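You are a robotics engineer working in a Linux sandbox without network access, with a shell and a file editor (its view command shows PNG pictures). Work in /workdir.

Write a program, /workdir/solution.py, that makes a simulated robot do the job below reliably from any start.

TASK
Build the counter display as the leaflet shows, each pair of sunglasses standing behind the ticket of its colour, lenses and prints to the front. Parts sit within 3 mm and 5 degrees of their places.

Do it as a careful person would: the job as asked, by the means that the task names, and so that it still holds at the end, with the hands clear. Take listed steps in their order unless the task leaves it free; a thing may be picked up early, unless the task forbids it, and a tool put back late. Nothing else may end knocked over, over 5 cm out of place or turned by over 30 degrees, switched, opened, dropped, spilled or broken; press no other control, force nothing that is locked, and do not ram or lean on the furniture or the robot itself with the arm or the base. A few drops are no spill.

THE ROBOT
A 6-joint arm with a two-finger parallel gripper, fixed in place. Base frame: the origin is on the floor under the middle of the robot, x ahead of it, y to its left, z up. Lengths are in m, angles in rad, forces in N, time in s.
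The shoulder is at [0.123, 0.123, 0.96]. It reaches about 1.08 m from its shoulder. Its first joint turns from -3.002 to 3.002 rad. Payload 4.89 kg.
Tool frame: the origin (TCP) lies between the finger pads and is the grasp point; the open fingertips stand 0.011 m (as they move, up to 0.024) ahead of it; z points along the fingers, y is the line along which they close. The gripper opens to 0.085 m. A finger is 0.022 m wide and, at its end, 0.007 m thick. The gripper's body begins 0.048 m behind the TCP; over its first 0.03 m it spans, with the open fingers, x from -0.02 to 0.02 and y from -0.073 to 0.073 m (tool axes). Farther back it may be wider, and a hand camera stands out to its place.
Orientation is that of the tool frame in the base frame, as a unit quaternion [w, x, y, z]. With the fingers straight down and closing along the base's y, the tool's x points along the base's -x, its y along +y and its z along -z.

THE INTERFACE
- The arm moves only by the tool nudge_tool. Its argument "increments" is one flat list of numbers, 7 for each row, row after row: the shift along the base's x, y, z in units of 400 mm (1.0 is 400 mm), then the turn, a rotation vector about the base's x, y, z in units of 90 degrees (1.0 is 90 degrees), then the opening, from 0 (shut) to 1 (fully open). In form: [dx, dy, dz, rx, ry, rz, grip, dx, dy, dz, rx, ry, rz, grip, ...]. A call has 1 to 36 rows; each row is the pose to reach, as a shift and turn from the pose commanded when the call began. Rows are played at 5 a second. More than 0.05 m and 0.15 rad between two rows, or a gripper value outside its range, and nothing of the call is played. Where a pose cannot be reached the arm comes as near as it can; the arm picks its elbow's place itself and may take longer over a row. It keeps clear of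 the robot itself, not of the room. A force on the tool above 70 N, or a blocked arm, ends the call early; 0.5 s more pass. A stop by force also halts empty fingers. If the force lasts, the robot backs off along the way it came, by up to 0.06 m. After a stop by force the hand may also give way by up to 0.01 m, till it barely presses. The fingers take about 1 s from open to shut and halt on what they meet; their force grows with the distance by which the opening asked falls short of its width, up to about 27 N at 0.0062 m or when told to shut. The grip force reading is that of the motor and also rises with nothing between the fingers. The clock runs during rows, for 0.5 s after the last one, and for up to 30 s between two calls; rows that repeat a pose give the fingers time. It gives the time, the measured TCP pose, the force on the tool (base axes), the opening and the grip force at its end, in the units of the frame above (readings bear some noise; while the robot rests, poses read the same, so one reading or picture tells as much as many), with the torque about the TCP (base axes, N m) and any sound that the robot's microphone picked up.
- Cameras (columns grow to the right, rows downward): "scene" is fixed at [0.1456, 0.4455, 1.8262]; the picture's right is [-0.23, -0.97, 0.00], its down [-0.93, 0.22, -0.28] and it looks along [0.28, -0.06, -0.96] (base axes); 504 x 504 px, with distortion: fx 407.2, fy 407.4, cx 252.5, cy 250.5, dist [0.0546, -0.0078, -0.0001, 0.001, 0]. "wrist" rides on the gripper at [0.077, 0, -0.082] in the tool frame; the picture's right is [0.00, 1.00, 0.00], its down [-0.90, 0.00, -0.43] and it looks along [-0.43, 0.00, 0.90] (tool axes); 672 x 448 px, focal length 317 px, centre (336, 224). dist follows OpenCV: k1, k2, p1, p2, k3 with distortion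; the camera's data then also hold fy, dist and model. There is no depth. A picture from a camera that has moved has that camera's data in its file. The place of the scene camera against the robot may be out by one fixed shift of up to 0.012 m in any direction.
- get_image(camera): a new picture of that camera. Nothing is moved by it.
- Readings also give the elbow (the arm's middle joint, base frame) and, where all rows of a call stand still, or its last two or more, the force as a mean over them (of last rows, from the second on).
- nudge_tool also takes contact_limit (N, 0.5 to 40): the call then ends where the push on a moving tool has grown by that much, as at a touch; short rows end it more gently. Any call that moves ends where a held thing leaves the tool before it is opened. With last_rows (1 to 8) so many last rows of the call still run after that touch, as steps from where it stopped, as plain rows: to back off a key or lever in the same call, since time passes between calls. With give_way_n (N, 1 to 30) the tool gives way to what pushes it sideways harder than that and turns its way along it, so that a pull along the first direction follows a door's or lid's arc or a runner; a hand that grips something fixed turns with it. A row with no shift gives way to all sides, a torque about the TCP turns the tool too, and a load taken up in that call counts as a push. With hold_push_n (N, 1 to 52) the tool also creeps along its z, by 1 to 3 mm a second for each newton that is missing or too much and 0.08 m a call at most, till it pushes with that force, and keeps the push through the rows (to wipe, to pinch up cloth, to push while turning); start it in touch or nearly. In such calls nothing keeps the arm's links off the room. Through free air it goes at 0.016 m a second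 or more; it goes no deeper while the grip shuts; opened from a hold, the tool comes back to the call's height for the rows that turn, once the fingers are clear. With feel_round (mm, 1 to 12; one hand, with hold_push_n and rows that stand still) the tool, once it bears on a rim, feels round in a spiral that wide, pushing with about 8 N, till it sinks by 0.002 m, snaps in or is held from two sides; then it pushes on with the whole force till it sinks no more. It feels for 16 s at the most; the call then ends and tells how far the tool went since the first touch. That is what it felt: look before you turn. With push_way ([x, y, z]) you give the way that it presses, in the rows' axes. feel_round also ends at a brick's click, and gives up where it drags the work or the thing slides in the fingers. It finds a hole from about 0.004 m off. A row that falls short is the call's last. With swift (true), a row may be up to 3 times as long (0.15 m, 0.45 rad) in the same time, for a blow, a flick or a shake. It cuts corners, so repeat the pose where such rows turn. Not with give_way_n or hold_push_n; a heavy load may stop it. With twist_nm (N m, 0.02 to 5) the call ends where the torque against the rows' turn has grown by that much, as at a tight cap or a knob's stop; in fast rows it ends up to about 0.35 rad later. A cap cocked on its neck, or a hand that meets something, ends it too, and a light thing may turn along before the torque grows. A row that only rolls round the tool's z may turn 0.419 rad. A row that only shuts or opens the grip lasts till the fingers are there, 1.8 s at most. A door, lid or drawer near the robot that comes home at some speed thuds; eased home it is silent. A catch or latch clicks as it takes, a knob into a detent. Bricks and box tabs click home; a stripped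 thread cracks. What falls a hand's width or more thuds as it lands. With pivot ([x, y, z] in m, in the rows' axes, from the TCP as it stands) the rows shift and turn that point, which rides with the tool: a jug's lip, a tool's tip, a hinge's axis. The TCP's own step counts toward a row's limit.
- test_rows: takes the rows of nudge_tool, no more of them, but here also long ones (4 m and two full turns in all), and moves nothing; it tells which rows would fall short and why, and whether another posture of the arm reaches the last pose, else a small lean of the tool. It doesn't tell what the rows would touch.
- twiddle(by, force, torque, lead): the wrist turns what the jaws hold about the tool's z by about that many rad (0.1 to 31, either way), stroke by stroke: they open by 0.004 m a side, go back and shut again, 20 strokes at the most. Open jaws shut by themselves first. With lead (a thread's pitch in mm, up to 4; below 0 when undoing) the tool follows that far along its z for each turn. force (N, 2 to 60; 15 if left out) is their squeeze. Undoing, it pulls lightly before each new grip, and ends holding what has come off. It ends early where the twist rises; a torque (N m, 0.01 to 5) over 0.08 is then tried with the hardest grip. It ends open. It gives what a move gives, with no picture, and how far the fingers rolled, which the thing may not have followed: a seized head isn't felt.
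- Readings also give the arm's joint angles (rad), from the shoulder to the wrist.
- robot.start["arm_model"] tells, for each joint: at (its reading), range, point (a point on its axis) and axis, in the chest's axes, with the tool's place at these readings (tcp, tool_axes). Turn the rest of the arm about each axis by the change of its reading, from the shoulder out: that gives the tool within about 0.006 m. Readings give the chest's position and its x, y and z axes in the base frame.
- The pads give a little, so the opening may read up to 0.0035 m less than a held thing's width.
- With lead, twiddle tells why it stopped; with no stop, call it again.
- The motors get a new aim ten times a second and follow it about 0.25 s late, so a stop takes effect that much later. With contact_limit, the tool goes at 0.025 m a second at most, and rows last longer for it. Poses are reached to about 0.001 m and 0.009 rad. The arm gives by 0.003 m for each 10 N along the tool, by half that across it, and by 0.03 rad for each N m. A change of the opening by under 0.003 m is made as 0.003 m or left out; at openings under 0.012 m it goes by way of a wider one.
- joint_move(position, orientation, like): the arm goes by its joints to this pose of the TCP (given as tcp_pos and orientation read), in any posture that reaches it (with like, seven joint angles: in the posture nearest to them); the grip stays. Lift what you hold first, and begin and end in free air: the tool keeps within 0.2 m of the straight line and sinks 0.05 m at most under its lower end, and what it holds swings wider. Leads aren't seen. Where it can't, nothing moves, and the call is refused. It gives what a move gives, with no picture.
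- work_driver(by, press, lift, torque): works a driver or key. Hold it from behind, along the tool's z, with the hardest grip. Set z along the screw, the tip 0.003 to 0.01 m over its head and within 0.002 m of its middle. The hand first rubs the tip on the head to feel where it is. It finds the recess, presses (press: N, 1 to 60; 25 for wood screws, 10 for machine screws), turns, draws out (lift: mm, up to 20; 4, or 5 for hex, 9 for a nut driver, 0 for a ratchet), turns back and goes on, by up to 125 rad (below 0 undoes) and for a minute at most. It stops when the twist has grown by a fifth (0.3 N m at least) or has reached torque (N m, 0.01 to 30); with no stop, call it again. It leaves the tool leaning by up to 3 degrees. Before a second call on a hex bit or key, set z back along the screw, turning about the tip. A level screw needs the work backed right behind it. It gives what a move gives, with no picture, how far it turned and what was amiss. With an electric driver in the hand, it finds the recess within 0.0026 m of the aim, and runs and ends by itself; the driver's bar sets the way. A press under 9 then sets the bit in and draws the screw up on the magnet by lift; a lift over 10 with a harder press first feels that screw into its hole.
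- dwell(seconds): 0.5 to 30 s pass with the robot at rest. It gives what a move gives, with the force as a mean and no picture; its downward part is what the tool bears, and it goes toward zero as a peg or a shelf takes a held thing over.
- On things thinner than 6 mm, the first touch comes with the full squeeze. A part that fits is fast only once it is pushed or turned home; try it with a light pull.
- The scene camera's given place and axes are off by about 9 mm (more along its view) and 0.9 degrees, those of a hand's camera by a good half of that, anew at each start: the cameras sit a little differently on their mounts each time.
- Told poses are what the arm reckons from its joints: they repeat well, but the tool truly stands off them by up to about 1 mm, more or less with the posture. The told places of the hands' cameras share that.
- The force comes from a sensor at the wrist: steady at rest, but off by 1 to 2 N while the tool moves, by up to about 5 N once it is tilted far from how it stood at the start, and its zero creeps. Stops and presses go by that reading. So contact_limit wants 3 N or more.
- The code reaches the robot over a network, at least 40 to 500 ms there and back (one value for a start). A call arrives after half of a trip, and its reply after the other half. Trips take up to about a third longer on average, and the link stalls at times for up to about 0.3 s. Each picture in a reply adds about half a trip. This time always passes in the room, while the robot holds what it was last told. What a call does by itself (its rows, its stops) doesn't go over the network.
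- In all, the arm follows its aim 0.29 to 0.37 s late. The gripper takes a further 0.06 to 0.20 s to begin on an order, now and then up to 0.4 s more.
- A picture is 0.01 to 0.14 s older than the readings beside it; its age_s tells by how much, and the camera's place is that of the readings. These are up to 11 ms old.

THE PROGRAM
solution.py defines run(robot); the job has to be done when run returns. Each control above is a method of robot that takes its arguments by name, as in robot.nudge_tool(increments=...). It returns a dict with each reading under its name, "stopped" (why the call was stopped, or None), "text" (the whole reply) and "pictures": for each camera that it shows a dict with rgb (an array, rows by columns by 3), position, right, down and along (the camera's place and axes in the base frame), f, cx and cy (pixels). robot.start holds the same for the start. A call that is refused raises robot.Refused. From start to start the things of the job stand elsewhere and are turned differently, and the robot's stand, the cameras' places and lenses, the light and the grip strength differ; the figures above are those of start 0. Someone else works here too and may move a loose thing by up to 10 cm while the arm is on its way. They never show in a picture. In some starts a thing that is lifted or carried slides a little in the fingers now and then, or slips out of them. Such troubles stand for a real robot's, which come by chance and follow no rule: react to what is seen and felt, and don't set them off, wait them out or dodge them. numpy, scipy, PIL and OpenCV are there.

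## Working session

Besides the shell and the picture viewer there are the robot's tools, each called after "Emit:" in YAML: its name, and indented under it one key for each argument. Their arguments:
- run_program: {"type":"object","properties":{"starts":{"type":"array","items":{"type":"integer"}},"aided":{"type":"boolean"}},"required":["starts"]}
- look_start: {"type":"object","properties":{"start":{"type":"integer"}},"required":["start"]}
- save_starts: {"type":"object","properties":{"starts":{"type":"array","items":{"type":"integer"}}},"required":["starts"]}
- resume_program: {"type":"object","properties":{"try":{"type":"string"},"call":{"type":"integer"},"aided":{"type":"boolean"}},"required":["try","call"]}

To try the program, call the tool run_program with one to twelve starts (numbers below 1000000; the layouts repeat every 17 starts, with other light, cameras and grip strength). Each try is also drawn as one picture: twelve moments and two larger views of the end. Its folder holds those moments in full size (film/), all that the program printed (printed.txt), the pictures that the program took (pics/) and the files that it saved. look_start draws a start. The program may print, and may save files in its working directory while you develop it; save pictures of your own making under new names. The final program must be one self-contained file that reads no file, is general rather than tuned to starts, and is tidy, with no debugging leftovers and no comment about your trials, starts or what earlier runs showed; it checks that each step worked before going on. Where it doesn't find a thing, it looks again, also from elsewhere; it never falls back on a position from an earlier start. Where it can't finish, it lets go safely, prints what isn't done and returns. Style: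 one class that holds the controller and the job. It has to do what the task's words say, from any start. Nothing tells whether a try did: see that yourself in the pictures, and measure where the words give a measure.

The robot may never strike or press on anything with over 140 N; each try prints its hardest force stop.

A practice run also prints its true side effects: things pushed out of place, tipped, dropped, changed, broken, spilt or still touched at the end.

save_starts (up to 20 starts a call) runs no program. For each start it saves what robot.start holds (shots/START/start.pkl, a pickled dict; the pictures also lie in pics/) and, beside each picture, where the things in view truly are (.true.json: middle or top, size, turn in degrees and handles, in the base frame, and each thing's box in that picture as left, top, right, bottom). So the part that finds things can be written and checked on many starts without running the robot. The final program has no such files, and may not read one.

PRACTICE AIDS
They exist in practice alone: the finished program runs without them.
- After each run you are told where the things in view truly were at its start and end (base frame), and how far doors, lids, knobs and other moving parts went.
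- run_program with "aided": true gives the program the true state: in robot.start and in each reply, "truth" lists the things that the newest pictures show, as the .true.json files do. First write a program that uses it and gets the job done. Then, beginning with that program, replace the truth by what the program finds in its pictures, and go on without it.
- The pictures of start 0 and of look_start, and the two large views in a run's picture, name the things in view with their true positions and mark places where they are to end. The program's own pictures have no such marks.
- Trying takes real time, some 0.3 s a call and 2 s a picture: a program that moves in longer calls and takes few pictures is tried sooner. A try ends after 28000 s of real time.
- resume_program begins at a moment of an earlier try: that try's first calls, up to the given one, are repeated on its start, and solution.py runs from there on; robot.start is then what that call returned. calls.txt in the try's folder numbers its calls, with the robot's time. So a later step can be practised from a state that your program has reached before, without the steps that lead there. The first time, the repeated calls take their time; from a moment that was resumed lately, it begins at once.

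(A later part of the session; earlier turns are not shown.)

```bash
cd /workdir; sed -n 300,547p part2.py
```

```text
            tint[..., 2] -= np.median(tint[::3, ::3, 2][bare]) if bare.sum() > 500 else 0
            lo, hi = np.transpose(TONES[name]).astype(np.float32)
            soft = 0.04 + 0.4 * np.minimum(abs(lo), abs(hi))
            soft[2] = 0.19
            view.tones[name] = np.clip(np.minimum(tint - lo, hi - tint) / soft + 0.5, 0, 1).prod(2).astype(np.float32)
        return view.tones[name]

    def in_colour(self, view, colour):
        """The view with only that colour left in it."""
        if colour is None:
            return view
        image = np.repeat(self.tone(view, colour)[..., None] * 40 + 100, 3, axis=2)
        return Record(**dict(vars(view), rgb=image, smooth=image, slopes={}))

    def visible(self, view, form, T, others=()):
        """The edge points of a shape at T that a view shows, with their pixels and normals."""
        camera = self.camera(view)
        M = inv(camera) @ T
        P, D = outline(form, inv(M)[:3, 3])
        C = apply(M, P)
        uv = pixels(view, C)
        along = pixels(view, apply(M, P + D)) - uv
        length = np.linalg.norm(along, axis=1)
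        ok = (C[:, 2] > 20) & in_picture(view, uv) & (length * C[:, 2] / view.f > 0.15)
        screens = [(T, form.screens, -0.25), (view.tool, view.hand, 1.5)]
        for U, boxes, margin in screens + [(thing.T, thing.form.boxes, 0.5) for thing in others]:
            back = inv(U)
            ok[ok] = ~hidden(apply(back, camera[:3, 3]), apply(back @ T, P[ok]), boxes, margin)
        return Record(P=P[ok], uv=uv[ok], normal=along[ok, ::-1] * (-1, 1) / length[ok, None], length=length[ok])

    def search(self, form, T, views, spans, steps, others=(), about=None, probes=()):
        """The pose on a grid round T (shifts and turns in the frame 'about', else its own) that the edges bear out best.

        With probes, which are such shifts and turns, the edges that they would move count most.
        """
        about = T if about is None else about
        axes = [np.arange(-round(a / b), round(a / b) + 1) * b if a else [0] for a, b in zip(spans, steps)]
        poses = about @ twist(np.array(list(itertools.product(*axes)))) @ inv(about) @ T
        total, count = np.zeros(len(poses)), 0
        for view in views:
            edges = self.visible(view, form, T, others)
            if len(edges.P) < 5:
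                continue
            worth = np.ones(len(edges.P))
            if len(probes):
                moved = [self.project(view, about @ twist(probe) @ inv(about) @ T, edges.P)[0] - edges.uv for probe in probes]
                worth = edges.length * np.clip(abs((moved * edges.normal).sum(-1)).max(0) / 2, 0.1, 1)
            P, normal, worth = (a[::len(a) // 160 + 1] for a in (edges.P, edges.normal, worth))
            M = (inv(self.camera(view)) @ poses).astype(np.float32)
            C = P.astype(np.float32) @ M[:, :3, :3].transpose(0, 2, 1) + M[:, None, :3, 3]
            blur = float(np.clip(round(0.9 * steps[0] * view.f / np.median(C[0, :, 2])) / 2, 1, 6))
            weights = np.c_[normal[:, 0] ** 2, 2 * normal[:, 0] * normal[:, 1], normal[:, 1] ** 2].astype(np.float32)
            S = sample(slopes(view, blur), pixels(view, C))
            across = np.maximum((S * weights).sum(-1), 0)
            strength = np.sqrt(np.maximum(2 * across - S[..., 0] - S[..., 2], 0))
            total += (strength / (strength + 0.08)) @ worth
            count += worth.sum()
        return (poses[np.argmax(total)], total.max() / count) if count else (T, 0.0)

    def support(self, form, T, views, others=(), about=None, probes=()):
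        """How well the views' edges bear out a shape at T."""
        return self.search(form, T, views, (0,) * 6, (1,) * 6, others, about, probes)[1]

    def adjust(self, sightings, sigma, reaches=(3, 2, 2, 1.5)):
        """Fits x, of spread sigma, so that shapes lie on the pictures' edges.

        A sighting holds a view, a shape, the shape's pose in that camera's frame as a function of x,
        and the things that may hide it.
        """
        sigma = np.add(sigma, 1e-6)
        x = np.zeros(len(sigma))
        for reach in reaches:
            rows = []
            for view, form, place, others in sightings:
                edges = self.visible(view, form, self.camera(view) @ place(x), others)
                if len(edges.P):
                    offset, strength = edge_offsets(view, edges.uv, edges.normal, reach)
                    nudged = np.array([place(x + e) for e in np.diag(sigma * 1e-3)])
                    moved = pixels(view, edges.P @ nudged[:, :3, :3].transpose(0, 2, 1) + nudged[:, None, :3, 3]) - edges.uv
                    rows.append(np.c_[-offset, ramp(strength, 0.02, 0.1), (moved * edges.normal).sum(2).T / 1e-3])
            if not rows:
                return Record(x=x, good=0.0, count=0)
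            rows = np.vstack(rows)
            r, trust, J, u = rows[:, 0], rows[:, 1], rows[:, 2:], np.zeros(len(x))
            for _ in range(4):
                w = trust / (1 + ((r + J @ u) / (0.3 * reach)) ** 2) ** 2
                H = (J.T * w) @ J + np.eye(len(x))
                u = -np.linalg.solve(H, J.T @ (w * r) + x / sigma)
            x, r = x + u * sigma, r + J @ u
        return Record(x=x, good=np.mean((abs(r) < 0.47 * reach) & (trust > 0.2)), count=len(r))

    def fit(self, form, T, views, sigma, others=(), about=None, log=True):
        """The pose near T, within the spreads sigma in the frame 'about' or its own, that fits the views' edges.

        The mirror's ends are too faint to tell its place along its width; its stand and its grooves tell that.
        """
        about = T if about is None else about
        sigma = np.multiply(sigma, (form is not MIRROR, 1, 1, 1, 1, 1))
        rest = inv(about) @ T
        scale = np.clip(0.8 * views[-1].f / apart(self.camera(views[-1]), T @ pose(z=form.size[2])), 1, 1.6)
        result = self.adjust([(view, form, lambda x, M=inv(self.camera(view)) @ about: M @ twist(x) @ rest, others)
                              for view in views], sigma, np.array([3, 2, 2, 1.5]) * scale)
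        result.T = about @ twist(result.x) @ rest
        log and DBG.fit(self, form, result, views, others)
        return result

    def fit_ends(self, form, seen, views, sigma, others):
        """Fits a long thing on the table anew if its ends, which count little beside its sides, show elsewhere along it."""
        about, probes = middle(form, seen.T), [(2, 0, 0, 0, 0, 0)]
        if extent(form, inv(about) @ seen.T)[1, 0] > 75 and self.convincing(form, seen):
            here = self.support(form, seen.T, views, others, about, probes)
            for span, needed in ((48, seen.good + 0.1), (20, 0)):
                T, worth = self.search(form, seen.T, views, (span, 0, 0, 0, 0, 0), (1,) * 6, others, about, probes)
                far = apart(T, seen.T)
                if far > 1.5 and worth > here + 0.03 + 0.005 * min(far, 20):
                    anew = self.fit(form, T, views, sigma, others, middle(form, T))
                    if anew.good >= needed:
                        DBG("NOTE ends", form.name, far, seen.good, anew.good, worth - here)
                        return anew
        return seen

    def fit_free(self, thing, T, views, scales=(1, 1)):
        """Fits a thing in all six freedoms, beginning at T with steps of so many mm."""
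        form, others, half = thing.form, self.around(thing), pose(z=thing.form.size[2] / 2)
        plain = [self.in_colour(view, thing.colour) for view in views]
        steps = np.r_[1, 1, 1, [2 / np.hypot(*np.delete(form.size, k)) for k in range(3)]]
        spans = np.minimum(5 * steps, (3, 3, 3, 0.2, 0.2, 0.2))
        for scale, freedoms in itertools.product(scales, ((0, 2, 4), (1, 2, 3), (0, 1, 5))):
            T = self.search(form, T, plain, scale * spans * np.isin(range(6), freedoms), scale * steps, others, T @ half)[0]
        return self.weigh(thing, self.fit(form, T, views, steps, others, T @ half), views)

    def weigh(self, thing, seen, views):
        """Adds to a fit how well the views bear it out, and spoils it where the thing's colour is missing."""
        form, others = thing.form, self.around(thing)
        plain = [self.in_colour(view, thing.colour) for view in views if thing.colour]
        seen.worth = self.support(form, seen.T, views + plain, others)
        if thing.colour:
            core = np.array([0, 0, form.size[2] / 2])
            inside = [core + (self.visible(v, form, seen.T, others).P - core) * (0.7 if form is TICKET else 1) for v in views]
            shown = [sample(self.tone(v, thing.colour), self.project(v, seen.T, P)[0]) for v, P in zip(views, inside)]
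            seen.cover = max(tone.sum() / (len(tone) + 10) for tone in shown)
            if seen.cover < 0.2:
                seen.good = seen.worth = 0.0
        return seen

    def fit_colour(self, colour, T, views, span):
        """The pose near T on the table at which the views show most of a pair of sunglasses in its colour."""
        points, x = GLASSES.P[GLASSES.R > 0], np.zeros(3)

        def at(x):
            return pose(x[0], x[1], 0, x[2] / 60) @ pose(yaw=yaw_of(T), z=T[2, 3]) @ tumble

        tumble, spot = inv(pose(*T[:3, 3], yaw_of(T))) @ T, pose(*T[:2, 3])
        for blur in (3.0, 1.5):
            shown = []
            for view in views:
                M, ok = inv(self.camera(view)) @ spot, self.project(view, spot @ at(x), points)[1]
                if ok.sum() > 20:
                    width = blur * view.f / np.median(apply(M @ at(x), points[ok])[:, 2])
                    shown.append((view, M, points[ok], cv2.GaussianBlur(self.tone(view, colour), (0, 0), width)))
            if not shown:
                return T, 0.0

            def cover(x):
                return np.concatenate([sample(image, pixels(v, apply(M @ at(x), P))) for v, M, P, image in shown]).mean()

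            x = minimize(lambda x: 0.002 * x @ x / span ** 2 - cover(x), x, method="L-BFGS-B", options=dict(eps=0.1, maxiter=25)).x
        return spot @ at(x), cover(x)

    def plan_map(self, views, images, frame, size, cell):
        """The views' images laid onto the level plane of a frame, and averaged."""
        X, Y = np.meshgrid(*[np.arange(-s / 2, s / 2, cell) for s in size])
        P = apply(frame, np.stack([X, Y, 0 * X], -1).reshape(-1, 3))
        total, weight = np.zeros(len(P), np.float32), np.zeros(len(P), np.float32)
        for view, image in zip(views, images):
            eye = self.camera(view)[:3, 3]
            uv, ok = self.project(view, np.eye(4), P)
            w = ((eye[2] - frame[2, 3]) / np.linalg.norm(P[ok] - eye, axis=1)) ** 4
            total[ok] += w * sample(image, uv[ok])
            weight[ok] += w
        return (total / np.maximum(weight, 0.02)).reshape(X.shape)

    def bars(self, form, views, images, frame, size, count):
        """Poses and scores of the places on the table, within a rectangle, that look most like a shape from above."""
        cell = 2.0 if form.bar[0] < 50 else 4.0
        frame = pose(*frame[:2, 3], self.table, yaw_of(frame))
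        found = find_bars(self.plan_map(views, images, raised(frame, form.level), size, cell), cell, *form.bar, count)
        return [(frame @ pose(c * cell - size[0] / 2, r * cell - size[1] / 2, 0, yaw), score) for c, r, yaw, score in found]

    def best_views(self, views, form, T, count=3):
        """The views that show most of a thing, and from closest."""
        def worth(view):
            return self.project(view, T, form.P[::5])[1].mean() ** 2 / apart(self.camera(view), T)
        return sorted(views, key=worth)[-count:]

    def refine(self, form, T, views, colour=None, others=(), span=8.0):
        """Fits a thing that rests near T, whichever way round it is turned."""
        about = middle(form, T)
        flips = [T, about @ pose(yaw=np.pi) @ inv(about) @ T] if form.sided or not stands(T) else [T]
        if form is GLASSES:
            flips = [U for U, cover in (self.fit_colour(colour, U, views, span) for U in flips) if cover > 0.25]
            if not flips:
                return Record(T=T, good=0.0, count=0)
            span = 4.0
        radius = extent(form, inv(about) @ T)[1, 0]
        spans, steps = (span, span, 0, 0, 0, min(span / radius, np.pi / 4)), (2, 2, 1, 1, 1, min(2 / radius, 0.15))
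        found = [self.search(form, U, views, spans, steps, others, middle(form, U))[0] for U in flips]
        sigma = (3, 3, 0.5, 0.002, 0.002, 3 / radius)
        fits = [self.fit(form, U, views, sigma, others, middle(form, U)) for U in found]
        return max((self.fit_ends(form, seen, views, sigma, others) for seen in fits), key=lambda seen: seen.good)

    def find(self, form, views, frame, size, count, colour=None, others=()):
        """Up to so many things of one form that stand on the table within a rectangle, the surest first.

        What stands far to the side counts less, as it may belong to the next workplace.
        """
        found = []
        for T, score in self.bars(form, views, [self.tone(v, colour or form.tone) for v in views], frame, size, count + 8):
            if score > 0.15 and len(found) < count + 2 and not any(overlap(form, T, other) for other in others):
                seen = self.refine(form, T, self.best_views(views, form, T), colour, others)
                if self.convincing(form, seen):
                    remote = ramp(abs((inv(frame) @ T)[0, 3]), 520, 620)
                    worth = seen.good * score * seen.count / (seen.count + 300) * (1 - remote / 2)
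                    found.append(thing_at(form, seen.T, colour, good=seen.good, worth=worth))
        kept = []
        for thing in sorted(found, key=lambda thing: -thing.worth):
            if not any(overlap(form, thing.T, other) for other in kept):
                kept.append(thing)
        return kept[:count]

    @staticmethod
    def convincing(form, seen):
        return seen.count >= 20 and seen.good > (0.38 if form is GLASSES else 0.45)

    def lettered(self, thing, view):
        """How strongly and how high upright strokes show on the long face that the view sees, and whether that is the front."""
        front = apply(inv(thing.T), self.camera(view)[:3, 3])[1] < 0
        half, low, high = thing.form.lettering
        X, Z = np.meshgrid(np.arange(-half, half, 0.5), np.arange(max(low, thing.sunk - 1), high, 0.5))
        uv, ok = self.project(view, thing.T, np.stack([X, 0 * X + thing.form.size[1] * (0.5 - front), Z], -1))
        if ok.all(0).sum() < 20:
            return Record(contrast=0.0, height=high, front=front)
        face = cv2.GaussianBlur(np.log(sample(view.smooth, uv)[:, ok.all(0)] + 30), (0, 0), 1.0)
        up, along = (np.linalg.norm(slope, axis=2) for slope in np.gradient(face, axis=(0, 1)))
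        rows = np.convolve(np.maximum(along - 0.2 * up, 0).mean(1), np.ones(6) / 6, "valid")
        DBG("lettering", thing.form.name, thing.colour, 1000 * rows.max(), Z[rows.argmax() + 3, 0], front)
        return Record(contrast=rows.max(), height=Z[rows.argmax() + 3, 0], front=front)
```

```bash
cd /workdir; sed -n 1,400p part3.py
```

```text
    # ------------------------------------------------------------ taking stock

    def spot_base(self, view, frame, size):
        """The base's rough pose, from the colour of its wood."""
        tint = tints(view.smooth)
        usual = np.median(tint[tint[..., 2] > np.percentile(tint[..., 2], 60)], axis=0)
        wood = ramp(tint[..., 0] - usual[0], 0.08, 0.25) * ramp(tint[..., 2] - usual[2], -1.8, -1.4)
        return self.bars(BASE, [view], [wood.astype(np.float32)], frame, size, 1)[0][0]

    def calibrate(self, scene):
        """Looks at the base from several sides and finds its pose, the table's colour and the hand camera's true mount."""
        rough = self.spot_base(scene, pose(600, 300), (1200, 1800))
        heading = yaw_of(rough) + np.sign(rough[:2, 1] @ (rough[:2, 3] - self.arm.root[:2])) * np.pi / 2
        self.fixtures = [solids(pose(*rough[:3, 3], heading - np.pi / 2), np.array([block(2000, 700, -50, 150)]))]
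        views, sightings = [], []
        for swing, pitch, roll, distance in ((0, -5, 0, 340), (-90, -5, 0, 330), (-30, -5, 30, 300), (0, 30, 0, 300),
                                             (30, -5, -30, 300), (90, -5, 0, 330), (0, 0, 0, 270)):
            view = self.look(apply(rough, (0, 0, 22)), distance, heading + swing * DEG, pitch * DEG, roll * DEG)
            if not views:
                rough = self.spot_base(view, rough, (600, 450))
            tries = [self.search(BASE, rough @ pose(yaw=flip), [view], (20, 20, 24, 0, 0, 3 * DEG), (4, 4, 8, 1, 1, 1.5 * DEG))
                     for flip in ((0,) if views else (0, np.pi))]
            tries = [self.search(BASE, T, [view], (4, 4, 6, 0, 0, DEG), (1, 1, 2, 1, 1, 0.5 * DEG)) for T, _ in tries]
            seen = self.fit(BASE, max(tries, key=lambda t: t[1])[0], [view], (5, 5, 5, 0.02, 0.02, 0.02))
            forget([view])
            if seen.good > 0.55:
                views.append(view)
                sightings.append(inv(self.camera(view)) @ seen.T)
                rough = pose(*seen.T[:3, 3], yaw_of(seen.T))
        if len(views) < 5:
            raise Setback("the base was not found")

        def misses(x):
            return np.concatenate([(pixels(v, apply(inv(v.tool @ self.eye @ twist(x[4:])) @ rough @ pose(*x[:4]), BASE.P[::20]))
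                                    - pixels(v, apply(M, BASE.P[::20]))).ravel() for v, M in zip(views, sightings)])

        x = least_squares(misses, np.zeros(10), x_scale=(5, 5, 5, 0.02, 5, 5, 5, 0.01, 0.01, 0.01), loss="soft_l1").x
        self.eye = self.eye @ twist(x[4:])
        self.base = thing_at(BASE, rough @ pose(*x[:4]))
        self.table, self.heading, self.things = self.base.T[2, 3], heading, [self.base]
        around = np.array([a + s * np.subtract(b, a) for a, b in rim(400, 224, 0) for s in np.linspace(0, 1, 30)])
        shown = [(view, *self.project(view, self.base.T, around)) for view in views]
        self.cast = np.median(np.vstack([tints(sample(view.smooth, uv[ok])) for view, uv, ok in shown]), axis=0)
        return views

    def fit_mount(self, things, views):
        """Refines the hand camera's mount, the table's height and the poses of things that rest on it, all at once."""
        def rest(x, i):
            return things[i].T @ pose(x[7 + 3 * i], x[8 + 3 * i], x[6], x[9 + 3 * i])

        for thing in things:
            thing.T = self.on_table(thing.T)
        x = self.adjust([(view, thing.form, lambda x, v=view, i=i: inv(v.tool @ self.eye @ twist(x[:6])) @ rest(x, i), ())
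                         for view in views for i, thing in enumerate(things)],
                        (5, 5, 5, 0.01, 0.01, 0.01, 3) + (5, 5, 0.02) * len(things), (5, 4, 3, 2, 1.5)).x
        self.eye, self.table = self.eye @ twist(x[:6]), self.table + x[6]
        for i, thing in enumerate(things):
            thing.T = rest(x, i)

    def read_leaflet(self, bench):
        """Finds the leaflet's plan; gives its pose and the colour that it shows over each post."""
        for across in (130, 20, 240, -100, -220):
            view = self.look(apply(bench, (across, 195, 45)), 310, self.heading, 30 * DEG)
            tries = [T if T[:2, 0] @ bench[:2, 0] > 0 else T @ pose(yaw=np.pi) for T, _ in
                     self.bars(PLAN, [view], [self.tone(view, "wood")], bench @ pose(across, 230), (500, 220), 4)]
            T = max((self.search(PLAN, T, [view], (16, 20, 0, 0, 0, 0.2), (2, 2, 1, 1, 1, 0.03)) for T in tries),
                    key=lambda t: t[1])[0]
            seen = self.fit(PLAN, T, [view], (3, 3, 1, 0.02, 0.005, 0.03))
            if seen.good > 0.7 and seen.count > 0.6 * len(PLAN.P):
                break
        else:
            raise Setback("the leaflet's plan was not found")
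        view = self.look(apply(seen.T, (0, 0, 45)), 220, yaw_of(seen.T) + np.pi / 2, 35 * DEG)
        T = self.fit(PLAN, seen.T, [view], (3, 3, 1, 0.02, 0.005, 0.03)).T @ SHEET
        spots = [(x, y) for y in (-56, 16) for x in (-85, 85)]
        patch = np.array([(x, y, 0) for x in range(-70, 71, 2) for y in range(-12, 13, 2)])
        tint = np.array([tints(sample(view.smooth, self.project(view, T, (patch + (*spot, 0)) * PLAN_SCALE)[0]))[:, :2].mean(0)
                         for spot in spots])
        hue = dict(zip(COLOURS, np.array([(0.9, 0.45), (0.2, -1), (-0.4, 0.9), (-0.85, -0.5)])))
        order = max(itertools.permutations(COLOURS), key=lambda names: sum(t @ hue[n] for t, n in zip(tint, names)))
        DBG("plan", order, tint - tint.mean(0))
        return T, dict(zip(spots, order))

    def fill_racks(self, views):
        """Finds the parts that stand in the racks, the surest first."""
        tries = []
        for rack in [t for t in self.things if t.form in RACKS]:
            for at, forms in RACKS[rack.form]:
                for form in forms:
                    part = thing_at(form, rack.T @ at, None, rack, slot=at, sunk=rack.form.size[2] - at[2, 3])
                    near = self.best_views(views, form, part.T)
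                    if form is TICKET:
                        strip = [(x, y, 20) for x in range(-14, 15, 2) for y in range(-3, 4)]
                        shown = [(v, *self.project(v, part.T, strip)) for v in near]
                        part.colour = max(COLOURS, key=lambda c: sum(sample(self.tone(v, c), uv)[ok].sum() for v, uv, ok in shown))
                    tries.append((self.fit_seated(part, near), part))
        for seen, part in sorted(tries, key=lambda pair: -pair[0].good):
            wanted = any(form is part.form and colour == part.colour for form, colour, _ in self.missing())
            vacant = not any(t.on is part.on and t.slot is part.slot for t in self.things)
            DBG("rack", part.form.name, seen.good, wanted and vacant)
            if wanted and vacant and (seen.good > 0.35 or part.form is MIRROR):
                part.T, part.home = seen.T, (part.on, part.slot, part.sunk)
                self.things.append(part)

    def fit_seated(self, part, views):
        """Fits a part that stands in a hole or slot, where it may lean."""
        form, others, T = part.form, self.around(part), part.on.T @ part.slot
        about = T @ pose(z=4)
        spans, steps, sigma = form.play
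        for scale in (1, 0.4):
            T = self.search(form, T, [self.in_colour(view, part.colour) for view in views], np.multiply(spans, scale),
                            np.multiply(steps, 0.5 + scale / 2), others, about)[0]
        return self.weigh(part, self.fit(form, T, views, sigma, others, about), views)

    def around(self, thing):
        return [t for t in self.things if t is not thing and apart(t.T, thing.T) < 330]

    def missing(self):
        wanted = [(POST_RACK, None, 1), (TICKET_RACK, None, 1), (STAND, None, 1), (HEADER, None, 1), (CRADLE, None, 4),
                  *((GLASSES, colour, 1) for colour in COLOURS), (UPRIGHT, None, 2), (TALL_POST, None, 2), (MIRROR, None, 1),
                  *((TICKET, colour, 1) for colour in COLOURS), (SHORT_POST, None, 2)]
        counts = [(form, colour, n - sum(t.form is form and t.colour == colour for t in self.things)) for form, colour, n in wanted]
        return [entry for entry in counts if entry[2] > 0]

    def take_stock(self):
        """Calibrates the camera, reads the leaflet and finds every part."""
        for bearing in (-30, -70):
            with contextlib.suppress(Setback):
                self.swing_aside(bearing * DEG)
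                views = self.calibrate(self.picture("scene"))
                break
        else:
            raise Setback("the base was not found")
        bench = pose(*self.base.T[:3, 3], self.heading - np.pi / 2)
        self.fixtures = [solids(bench, np.array([block(2000, 700, -50, 0), block(700, 330, 0, 215, 560, -100),
                                                 block(700, 700, 0, 190, -560, 0), block(700, 370, 0, 215, 560, 200)]))]
        sheet, colours = self.read_leaflet(bench)
        self.fixtures.append(solids(sheet, LEAFLET))
        stations = ((-400, 80, 20), (-420, -150, 20), (-130, -190, 0), (130, -190, 0),
                    (330, -150, 0), (520, -130, -20), (420, 70, -20))
        for shift, pitch in ((0, 5), (90, 20), (-70, -10)):
            views += [self.look(apply(bench, (u + shift * np.sign(u), v, 20)), 400, self.heading + swing * DEG, pitch * DEG)
                      for u, v, swing in stations]
            for stage in ((POST_RACK, TICKET_RACK, STAND, HEADER, CRADLE), (GLASSES, SHORT_POST)):
                for form, colour, count in self.missing():
                    if form in stage:
                        found = self.find(form, views, bench @ pose(0, -20), (1300, 720), count, colour, self.things)
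                        self.things += [thing for thing in found if thing.worth > 0.12]
                        forget(views)
                if STAND in stage:
                    self.fit_mount([t for t in self.things if t.form in (BASE, POST_RACK, TICKET_RACK, HEADER, CRADLE)], views)
                    self.fill_racks(views)
                    forget(views)
            if not self.missing():
                break
        else:
            raise Setback("not found: " + ", ".join(f"{colour or ''} {form.name}".strip() for form, colour, _ in self.missing()))
        self.measure_bench(bench, views, sheet)
        self.list_seats(colours)
        DBG("stock", [(t.form.name, t.colour, (inv(bench) @ t.T)[:2, 3].round()) for t in self.things])

    def measure_bench(self, bench, views, sheet):
        """Notes the part of the table that the job takes up, the table's front edge, and what the arm has to keep clear of."""
        taken = np.vstack([apply(inv(bench) @ t.T, t.form.P)[:, :2] for t in self.things])
        low, high, top = taken.min(0), taken.max(0), raised(bench, self.table - bench[2, 3])
        guess = top @ pose(y=low[1] - 20)
        views = self.best_views(views, EDGE, guess)
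        rough = self.search(EDGE, guess, views, (0, 90, 0, 0, 0, 0.2), (3, 3, 1, 1, 1, 0.015))[0]
        seen = self.fit(EDGE, rough, views, (0, 3, 0, 0, 0, 0.02))
        DBG("edge", seen.good)
        found = seen.good > 0.6
        self.bench = Record(T=top, low=low, high=high, edge=seen.T if found else guess @ pose(y=70))
        beside = np.array([block(400, 800, 0, 220, high[0] + 290), block(400, 800, 0, 120, low[0] - 320)])
        self.fixtures = [solids(seen.T if found else guess @ pose(y=-100), EDGE.boxes), solids(top, beside), solids(sheet, LEAFLET)]

    def list_seats(self, colours):
        """The seats in the leaflet's order.

        Each tells its step, its part, the seats beneath it, its pose on the base, how deep the part goes in,
        and how far in front of it the hand stops to see it.
        """
        def seat(step, form, on, at, depth, aside, colour=None):
            self.seats.append(Record(step=step, form=form, on=on, at=at, depth=depth, aside=aside, colour=colour,
                                     part=None, tries=0, trouble="it was not reached"))
            return self.seats[-1]

        uprights = [seat(1, UPRIGHT, [], pose(x, 74, 6), 16, 0) for x in (-75, 75)]
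        mirror = seat(2, MIRROR, uprights, pose(0, 74, 22), 150, 22)
        seat(3, HEADER, uprights + [mirror], pose(0, 74, 162), 10, 45)
        posts = {(x, y): seat(4, form, [], pose(x, y, 6), 16, 0)
                 for form, y in ((TALL_POST, 16), (SHORT_POST, -56)) for x in (-85, 85)}
        cradles = {spot: seat(5 + (spot[1] > 0), CRADLE, [posts[spot]],
                              posts[spot].at @ pose(0, -6, posts[spot].form.boxes[0, 1, 2]), 10, 55) for spot in colours}
        for spot, cradle in cradles.items():
            seat(7, TICKET, [cradle], cradle.at @ pose(0, -19.5, 15), 7, 22, colours[spot])
        for spot, cradle in cradles.items():
            seat(8, GLASSES, [cradle], cradle.at @ pose(0, 5.7, 16), 6, 0, colours[spot])

    # ------------------------------------------------------------ keeping track

    def shift(self, thing, T):
        """Notes a thing's new pose; what stands on it goes along."""
        change = T @ inv(thing.T)
        for other in self.things:
            if other is thing or other.on is thing:
                other.T = change @ other.T

    def on_table(self, T):
        return pose(*T[:2, 3], self.table, yaw_of(T))

    def locate(self, thing, views, sought=True):
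        """Finds a thing that stands on the table again, also if it was moved; tells whether it is in sight.

        One that was moved along its length still fits half well at its old place, so the one that is sought has to fit closely.
        Sunglasses that were moved may have toppled, and need a closer look.
        """
        form, others = thing.form, self.around(thing)
        seen = self.refine(form, self.on_table(thing.T), views, thing.colour, others, 4.0)
        there = self.convincing(form, seen)
        if not there or sought and seen.good < 0.72 or apart(seen.T, thing.T) > 10:
            beside = [t for t in others if t.on is not thing]
            for match in self.find(form, views, thing.T, np.add(form.bar[0], (260, 260)), 1, thing.colour, beside):
                if not there or match.good > seen.good + 0.05 and apart(match.T, seen.T) > 4:
                    DBG("moved?", form.name, thing.colour, seen.good, seen.count, match.good, apart(match.T, thing.T))
                    self.shift(thing, match.T @ pose(yaw=np.pi * (not form.sided and match.T[:2, 0] @ thing.T[:2, 0] < 0)))
                    thing.astray = form is GLASSES
                    return True
        if there and (sought or apart(seen.T, thing.T) > 4):
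            self.shift(thing, seen.T)
        return there

    def sight(self, part):
        """Looks at a part and its neighbours, until the part is found; once more if it has been moved."""
        carrier = part.on or part
        for distance, swing, pitch in ((230, 0, 5), (340, 0, 5), (330, -50, 15), (330, 50, -10)):
            top = apply(part.T, (0, 0, 0.7 * part.form.size[2]))
            view = self.look(top, distance, self.bearing(part.T) + swing * DEG, pitch * DEG)
            before = carrier.T
            found = self.locate(carrier, [view])
            for other in self.things:
                if not (other.on or other.astray or other is carrier) and self.project(view, other.T, other.form.P)[1].mean() > 0.8:
                    self.locate(other, [view], sought=False)
            if found and part.on:
                seen = self.fit_seated(part, [view])
                found = self.convincing(part.form, seen) or part.form is MIRROR
                part.T = seen.T if found else part.T
            if found and (part.astray or apart(before, carrier.T) < 20):
                return
        part.astray = True
        raise Setback(f"the {part.form.name} was not found")

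    def slot_places(self, part, seat, views):
        """Fits of a part in or over its seat and its rack's slot, where they are near."""
        spot, fits = part.T, []
        for on, at, depth in [(self.base, seat.at, seat.depth)] + [part.home] * bool(part.home):
            if np.linalg.norm((on.T @ at - spot)[:2, 3]) < 120:
                if on is self.base:
                    self.fit_base(views)
                else:
                    self.locate(on, views)
                part.T, part.on, part.slot = on.T @ at, on, at
                seated = self.fit_placed(part, views) if on is self.base else self.fit_seated(part, views)
                seated.worth += 0.08
                heights = [] if part.form is MIRROR else range(0, int(depth) + 1, 4)
                loose = [self.fit_free(part, raised(seated.T, height), views) for height in heights]
                fits += [Record(**vars(seen), place=(on, at, depth)) for seen in [seated] + loose]
        part.T, part.on = spot, None
        return fits

    def rests(self, part, T):
        """Whether a part at T would bear on the table or on another thing."""
        boxes = obstacles([t for t in self.things if t is not part], self.fixtures[1:])
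        return extent(part.form, T)[0, 2] < self.table + 4 or gaps(*solids(raised(T, -4), part.form.boxes), *boxes).min() < 0

    def resting_places(self, part, views, expected):
        """Fits of a part where it is expected and where the views hint that it stands, lies or leans."""
        form, others, hints = part.form, [t for t in self.things if t is not part], [expected] * (expected is not None)
        floors = {0} | {2 * round((apply(t.T, t.form.P)[:, 2].max() - self.table) / 2)
                        for t in others if t.form in (BASE, CRADLE, *RACKS) and apart(t.T, part.T) < 400}
        boxes = obstacles([t for t in others if t.form is not GLASSES], self.fixtures[1:])
        smooth = [1 / (1 + np.sqrt(slopes(view, 1.0)[..., ::2].sum(2)) / 0.04) - 1 for view in views]
        for R, height in itertools.product([np.eye(4), *form.falls], floors):
            length, width, top = np.ptp(extent(form, R), axis=0)
            looks = [(smooth, (length - 5, width - 5, 5), top)] * (form.tone != "metal" and not part.colour)
            if part.colour or form.tone:
                toned = [self.tone(view, part.colour or form.tone) for view in views]
                looks.append((toned, form.bar, form.level) if stands(R) else (toned, (length, width, 10), 0.7 * top))
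            for images, bar, level in looks:
                poses = [T @ raised(resting(form, R), height) for T, score in
                         self.bars(Record(bar=bar, level=level + height), views, images, part.T, (440, 440), 12) if score > 0.1]
                poses = [T for T in poses if gaps(*solids(T, form.boxes), *boxes).min() > -10 and self.rests(part, T)]
                hints += poses[:2 if height else 4]
        fits = [self.weigh(part, self.refine(form, T, views, part.colour, others), views) for T in hints]
        fits.sort(key=lambda seen: -seen.worth)
        leaning = [self.fit_free(part, seen.T, views, (3, 2, 1, 1)) for seen in fits[:3] if seen.count]
        for seen in fits:
            seen.worth += 0.05
        return [Record(**vars(seen), place=(None, None, 0)) for seen in fits + leaning
                if gaps(*solids(seen.T, form.boxes), *boxes).min() > -7 and extent(form, seen.T)[0, 2] > self.table - 4
                and self.rests(part, seen.T) and self.shows_its_material(part, seen.T, views)]

    def shows_its_material(self, part, T, views):
        """Whether a cradle shows white on top unless it is upside down, and a ticket's colour is not that of its sunglasses."""
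        if part.form is TICKET:
            return all(gaps(*solids(T, TICKET.boxes), *solids(t.T, GLASSES.boxes)).min() > 0
                       for t in self.things if t.form is GLASSES and t.colour == part.colour)
        if part.form is not CRADLE or abs(T[2, 2]) < 0.7:
            return True
        face = [(x, y, 11 + 11 * np.sign(T[2, 2])) for x in range(-70, 71, 10) for y in (-10, 0, 10)]
        white = max(sample(self.tone(view, "white"), self.project(view, T, face)[0]).mean() for view in views)
        return (white > 0.3) == stands(T)

    def recover(self, part, seat):
        """Searches for a part that has slipped or sits askew, from where it was last known to be over the whole table.

        A find counts only when views aimed at it bear it out.
        """
        def lead(T, earlier=()):
            at, expected = middle(form, T)[:3, 3], T if earlier or self.rests(part, T) else None
            if expected is None:
                at[2] = (in_seat[2] if np.linalg.norm((in_seat - at)[:2]) < 120 else self.table) + form.size[2] / 2
            return Record(at=at, expected=expected, glimpsed=bool(earlier), earlier=list(earlier))

        def rank(seen):
            return (seen.worth + 0.25 * (seen.good - 0.5)) * seen.count / (seen.count + 60)

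        def sure(seen):
            return self.convincing(form, seen) and rank(seen) > 0.33 and (seen.good + seen.worth > 1 or form is GLASSES)

        form, in_seat = part.form, (self.base.T @ seat.at)[:3, 3]
        elsewhere = [self.bench.T @ pose(x, y, 300) for x in (0, -330, 330) for y in (-180, 30)]
        leads = [lead(T) for T in (part.T, part.origin, *elsewhere)]
        self.move(self.highest(self.tool, 25))
        visited, best = [], None
        while leads and len(visited) < 14 and (best is None or leads[0].glimpsed):
            spot = leads.pop(0)
            if any(np.linalg.norm(spot.at - other.at) < 45 and other.glimpsed >= spot.glimpsed for other in visited):
                continue
            visited.append(spot)
            part.T = pose(*spot.at[:2], self.table, yaw_of(self.bench.T))
            views = [self.look(spot.at, distance, None, pitch * DEG, roll * DEG)
                     for distance, pitch, roll in ((320, 5, 0), (230, 15, 25), (230, 15, -25))]
            fits = self.slot_places(part, seat, views)
            if not any(seen.good > 0.75 and seen.worth > 0.5 for seen in fits):
                fits += self.resting_places(part, views, spot.expected)
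                if spot.glimpsed and not any(map(sure, fits)):
                    fits += self.resting_places(part, views + spot.earlier, spot.expected)
            for seen in fits:
                seen.rank, seen.off = rank(seen), middle(form, seen.T)[:3, 3] - spot.at
            fits = sorted((seen for seen in fits if self.convincing(form, seen)), key=lambda seen: -seen.rank)
            DBG("NOTE recover", *[(seen.good, seen.worth, seen.count, seen.place[0] and seen.place[0].form.name, seen.off, seen.T[2, :3].round(1)) for seen in fits[:3]])
            for seen in fits:
                if sure(seen) and np.linalg.norm(seen.off) < 50 and (best is None or seen.rank > best.rank):
                    best = seen
            leads[:0] = [lead(seen.T, views) for seen in fits[:1] if seen.rank > (best.rank if best else 0.2)]
        if best is None:
            self.things.remove(part)
            raise Setback(f"the {form.name} was not found again")
        part.T, (part.on, part.slot, part.sunk) = best.T, best.place
        part.astray = not part.on and not (best.T[2, 2] > 0.999 and best.T[2, 3] < self.table + 3)

    def read_front(self, part):
        """Turns a part's own frame so that its print is on the front, and the right way up."""
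        frame = middle(part.form, part.T)
        heading = yaw_of(frame) + np.sign(frame[:2, 1] @ (frame[:2, 3] - self.arm.root[:2])) * np.pi / 2
        faces = (self.lettered(part, self.look(frame[:3, 3], 190, heading - np.pi / 2, 0.0, roll * DEG)) for roll in (38, -38))
        face = next(faces)
        if face.contrast < 0.03:
            other = next(faces)
            if face.contrast < max(other.contrast * (other.front != face.front), 0.014):
                face = Record(front=not face.front, height=other.height if other.contrast > 0.014 else part.form.size[2])
        flip = pose(yaw=0 if face.front else np.pi)
        if part.form is TICKET and face.height < 11 and not part.on:
            flip = flip @ pose(z=24) @ turn("y", np.pi)
        part.T = part.T @ flip
        if part.on:
            part.slot = part.slot @ flip

    # ------------------------------------------------------------ handling

    @staticmethod
    def grasps(form):
        """Each way to hold a part: its cost, the tool's pose in the part's frame, and the width between the jaws."""
        found = []
        for yaw, x, y, z, past, cost in form.grips:
            width = form.size[0 if yaw == 90 else 1] - 2 * abs(y)
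            for tilt, flip in itertools.product(range(-56, 57, 8), (0, 180)):
                G = (pose(x, y, z, (yaw + flip) * DEG) @ turn("y", tilt * DEG) @ DOWN @ pose(z=past - fingertip(width)))
                if gaps(*solids(G, hand_boxes(width)[6:]), *solids(np.eye(4), form.boxes)).min() > 0.5:
                    found.append((cost + abs(tilt) / 8 + (tilt / 30) ** 2, G, width))
        return sorted(found, key=lambda grasp: grasp[0])

    @staticmethod
    def slant_grasps(form):
        """The same for a fallen part: across one of its edges; for sunglasses the temples, a lens or its lower rim."""
        if form is GLASSES:
            sides = [(pose(0, 3, 33.5) @ inv(ON_FACE), 6.0, (0, -8, 8), (0, -16, 16)),
                     (pose(0, -10, 23.6) @ ON_FACE, 47.0, (-35, 35), (0, -48, 48, -56, 56)),
                     (pose(0, -10.2, 10) @ turn("x", np.pi), 4.0, (-35, 35), (0, -16, 16))]
            return [(abs(x) / 4 + abs(tilt) / 16, pose(x) @ side @ pose(yaw=flip * DEG) @ turn("y", tilt * DEG) @ DOWN
```

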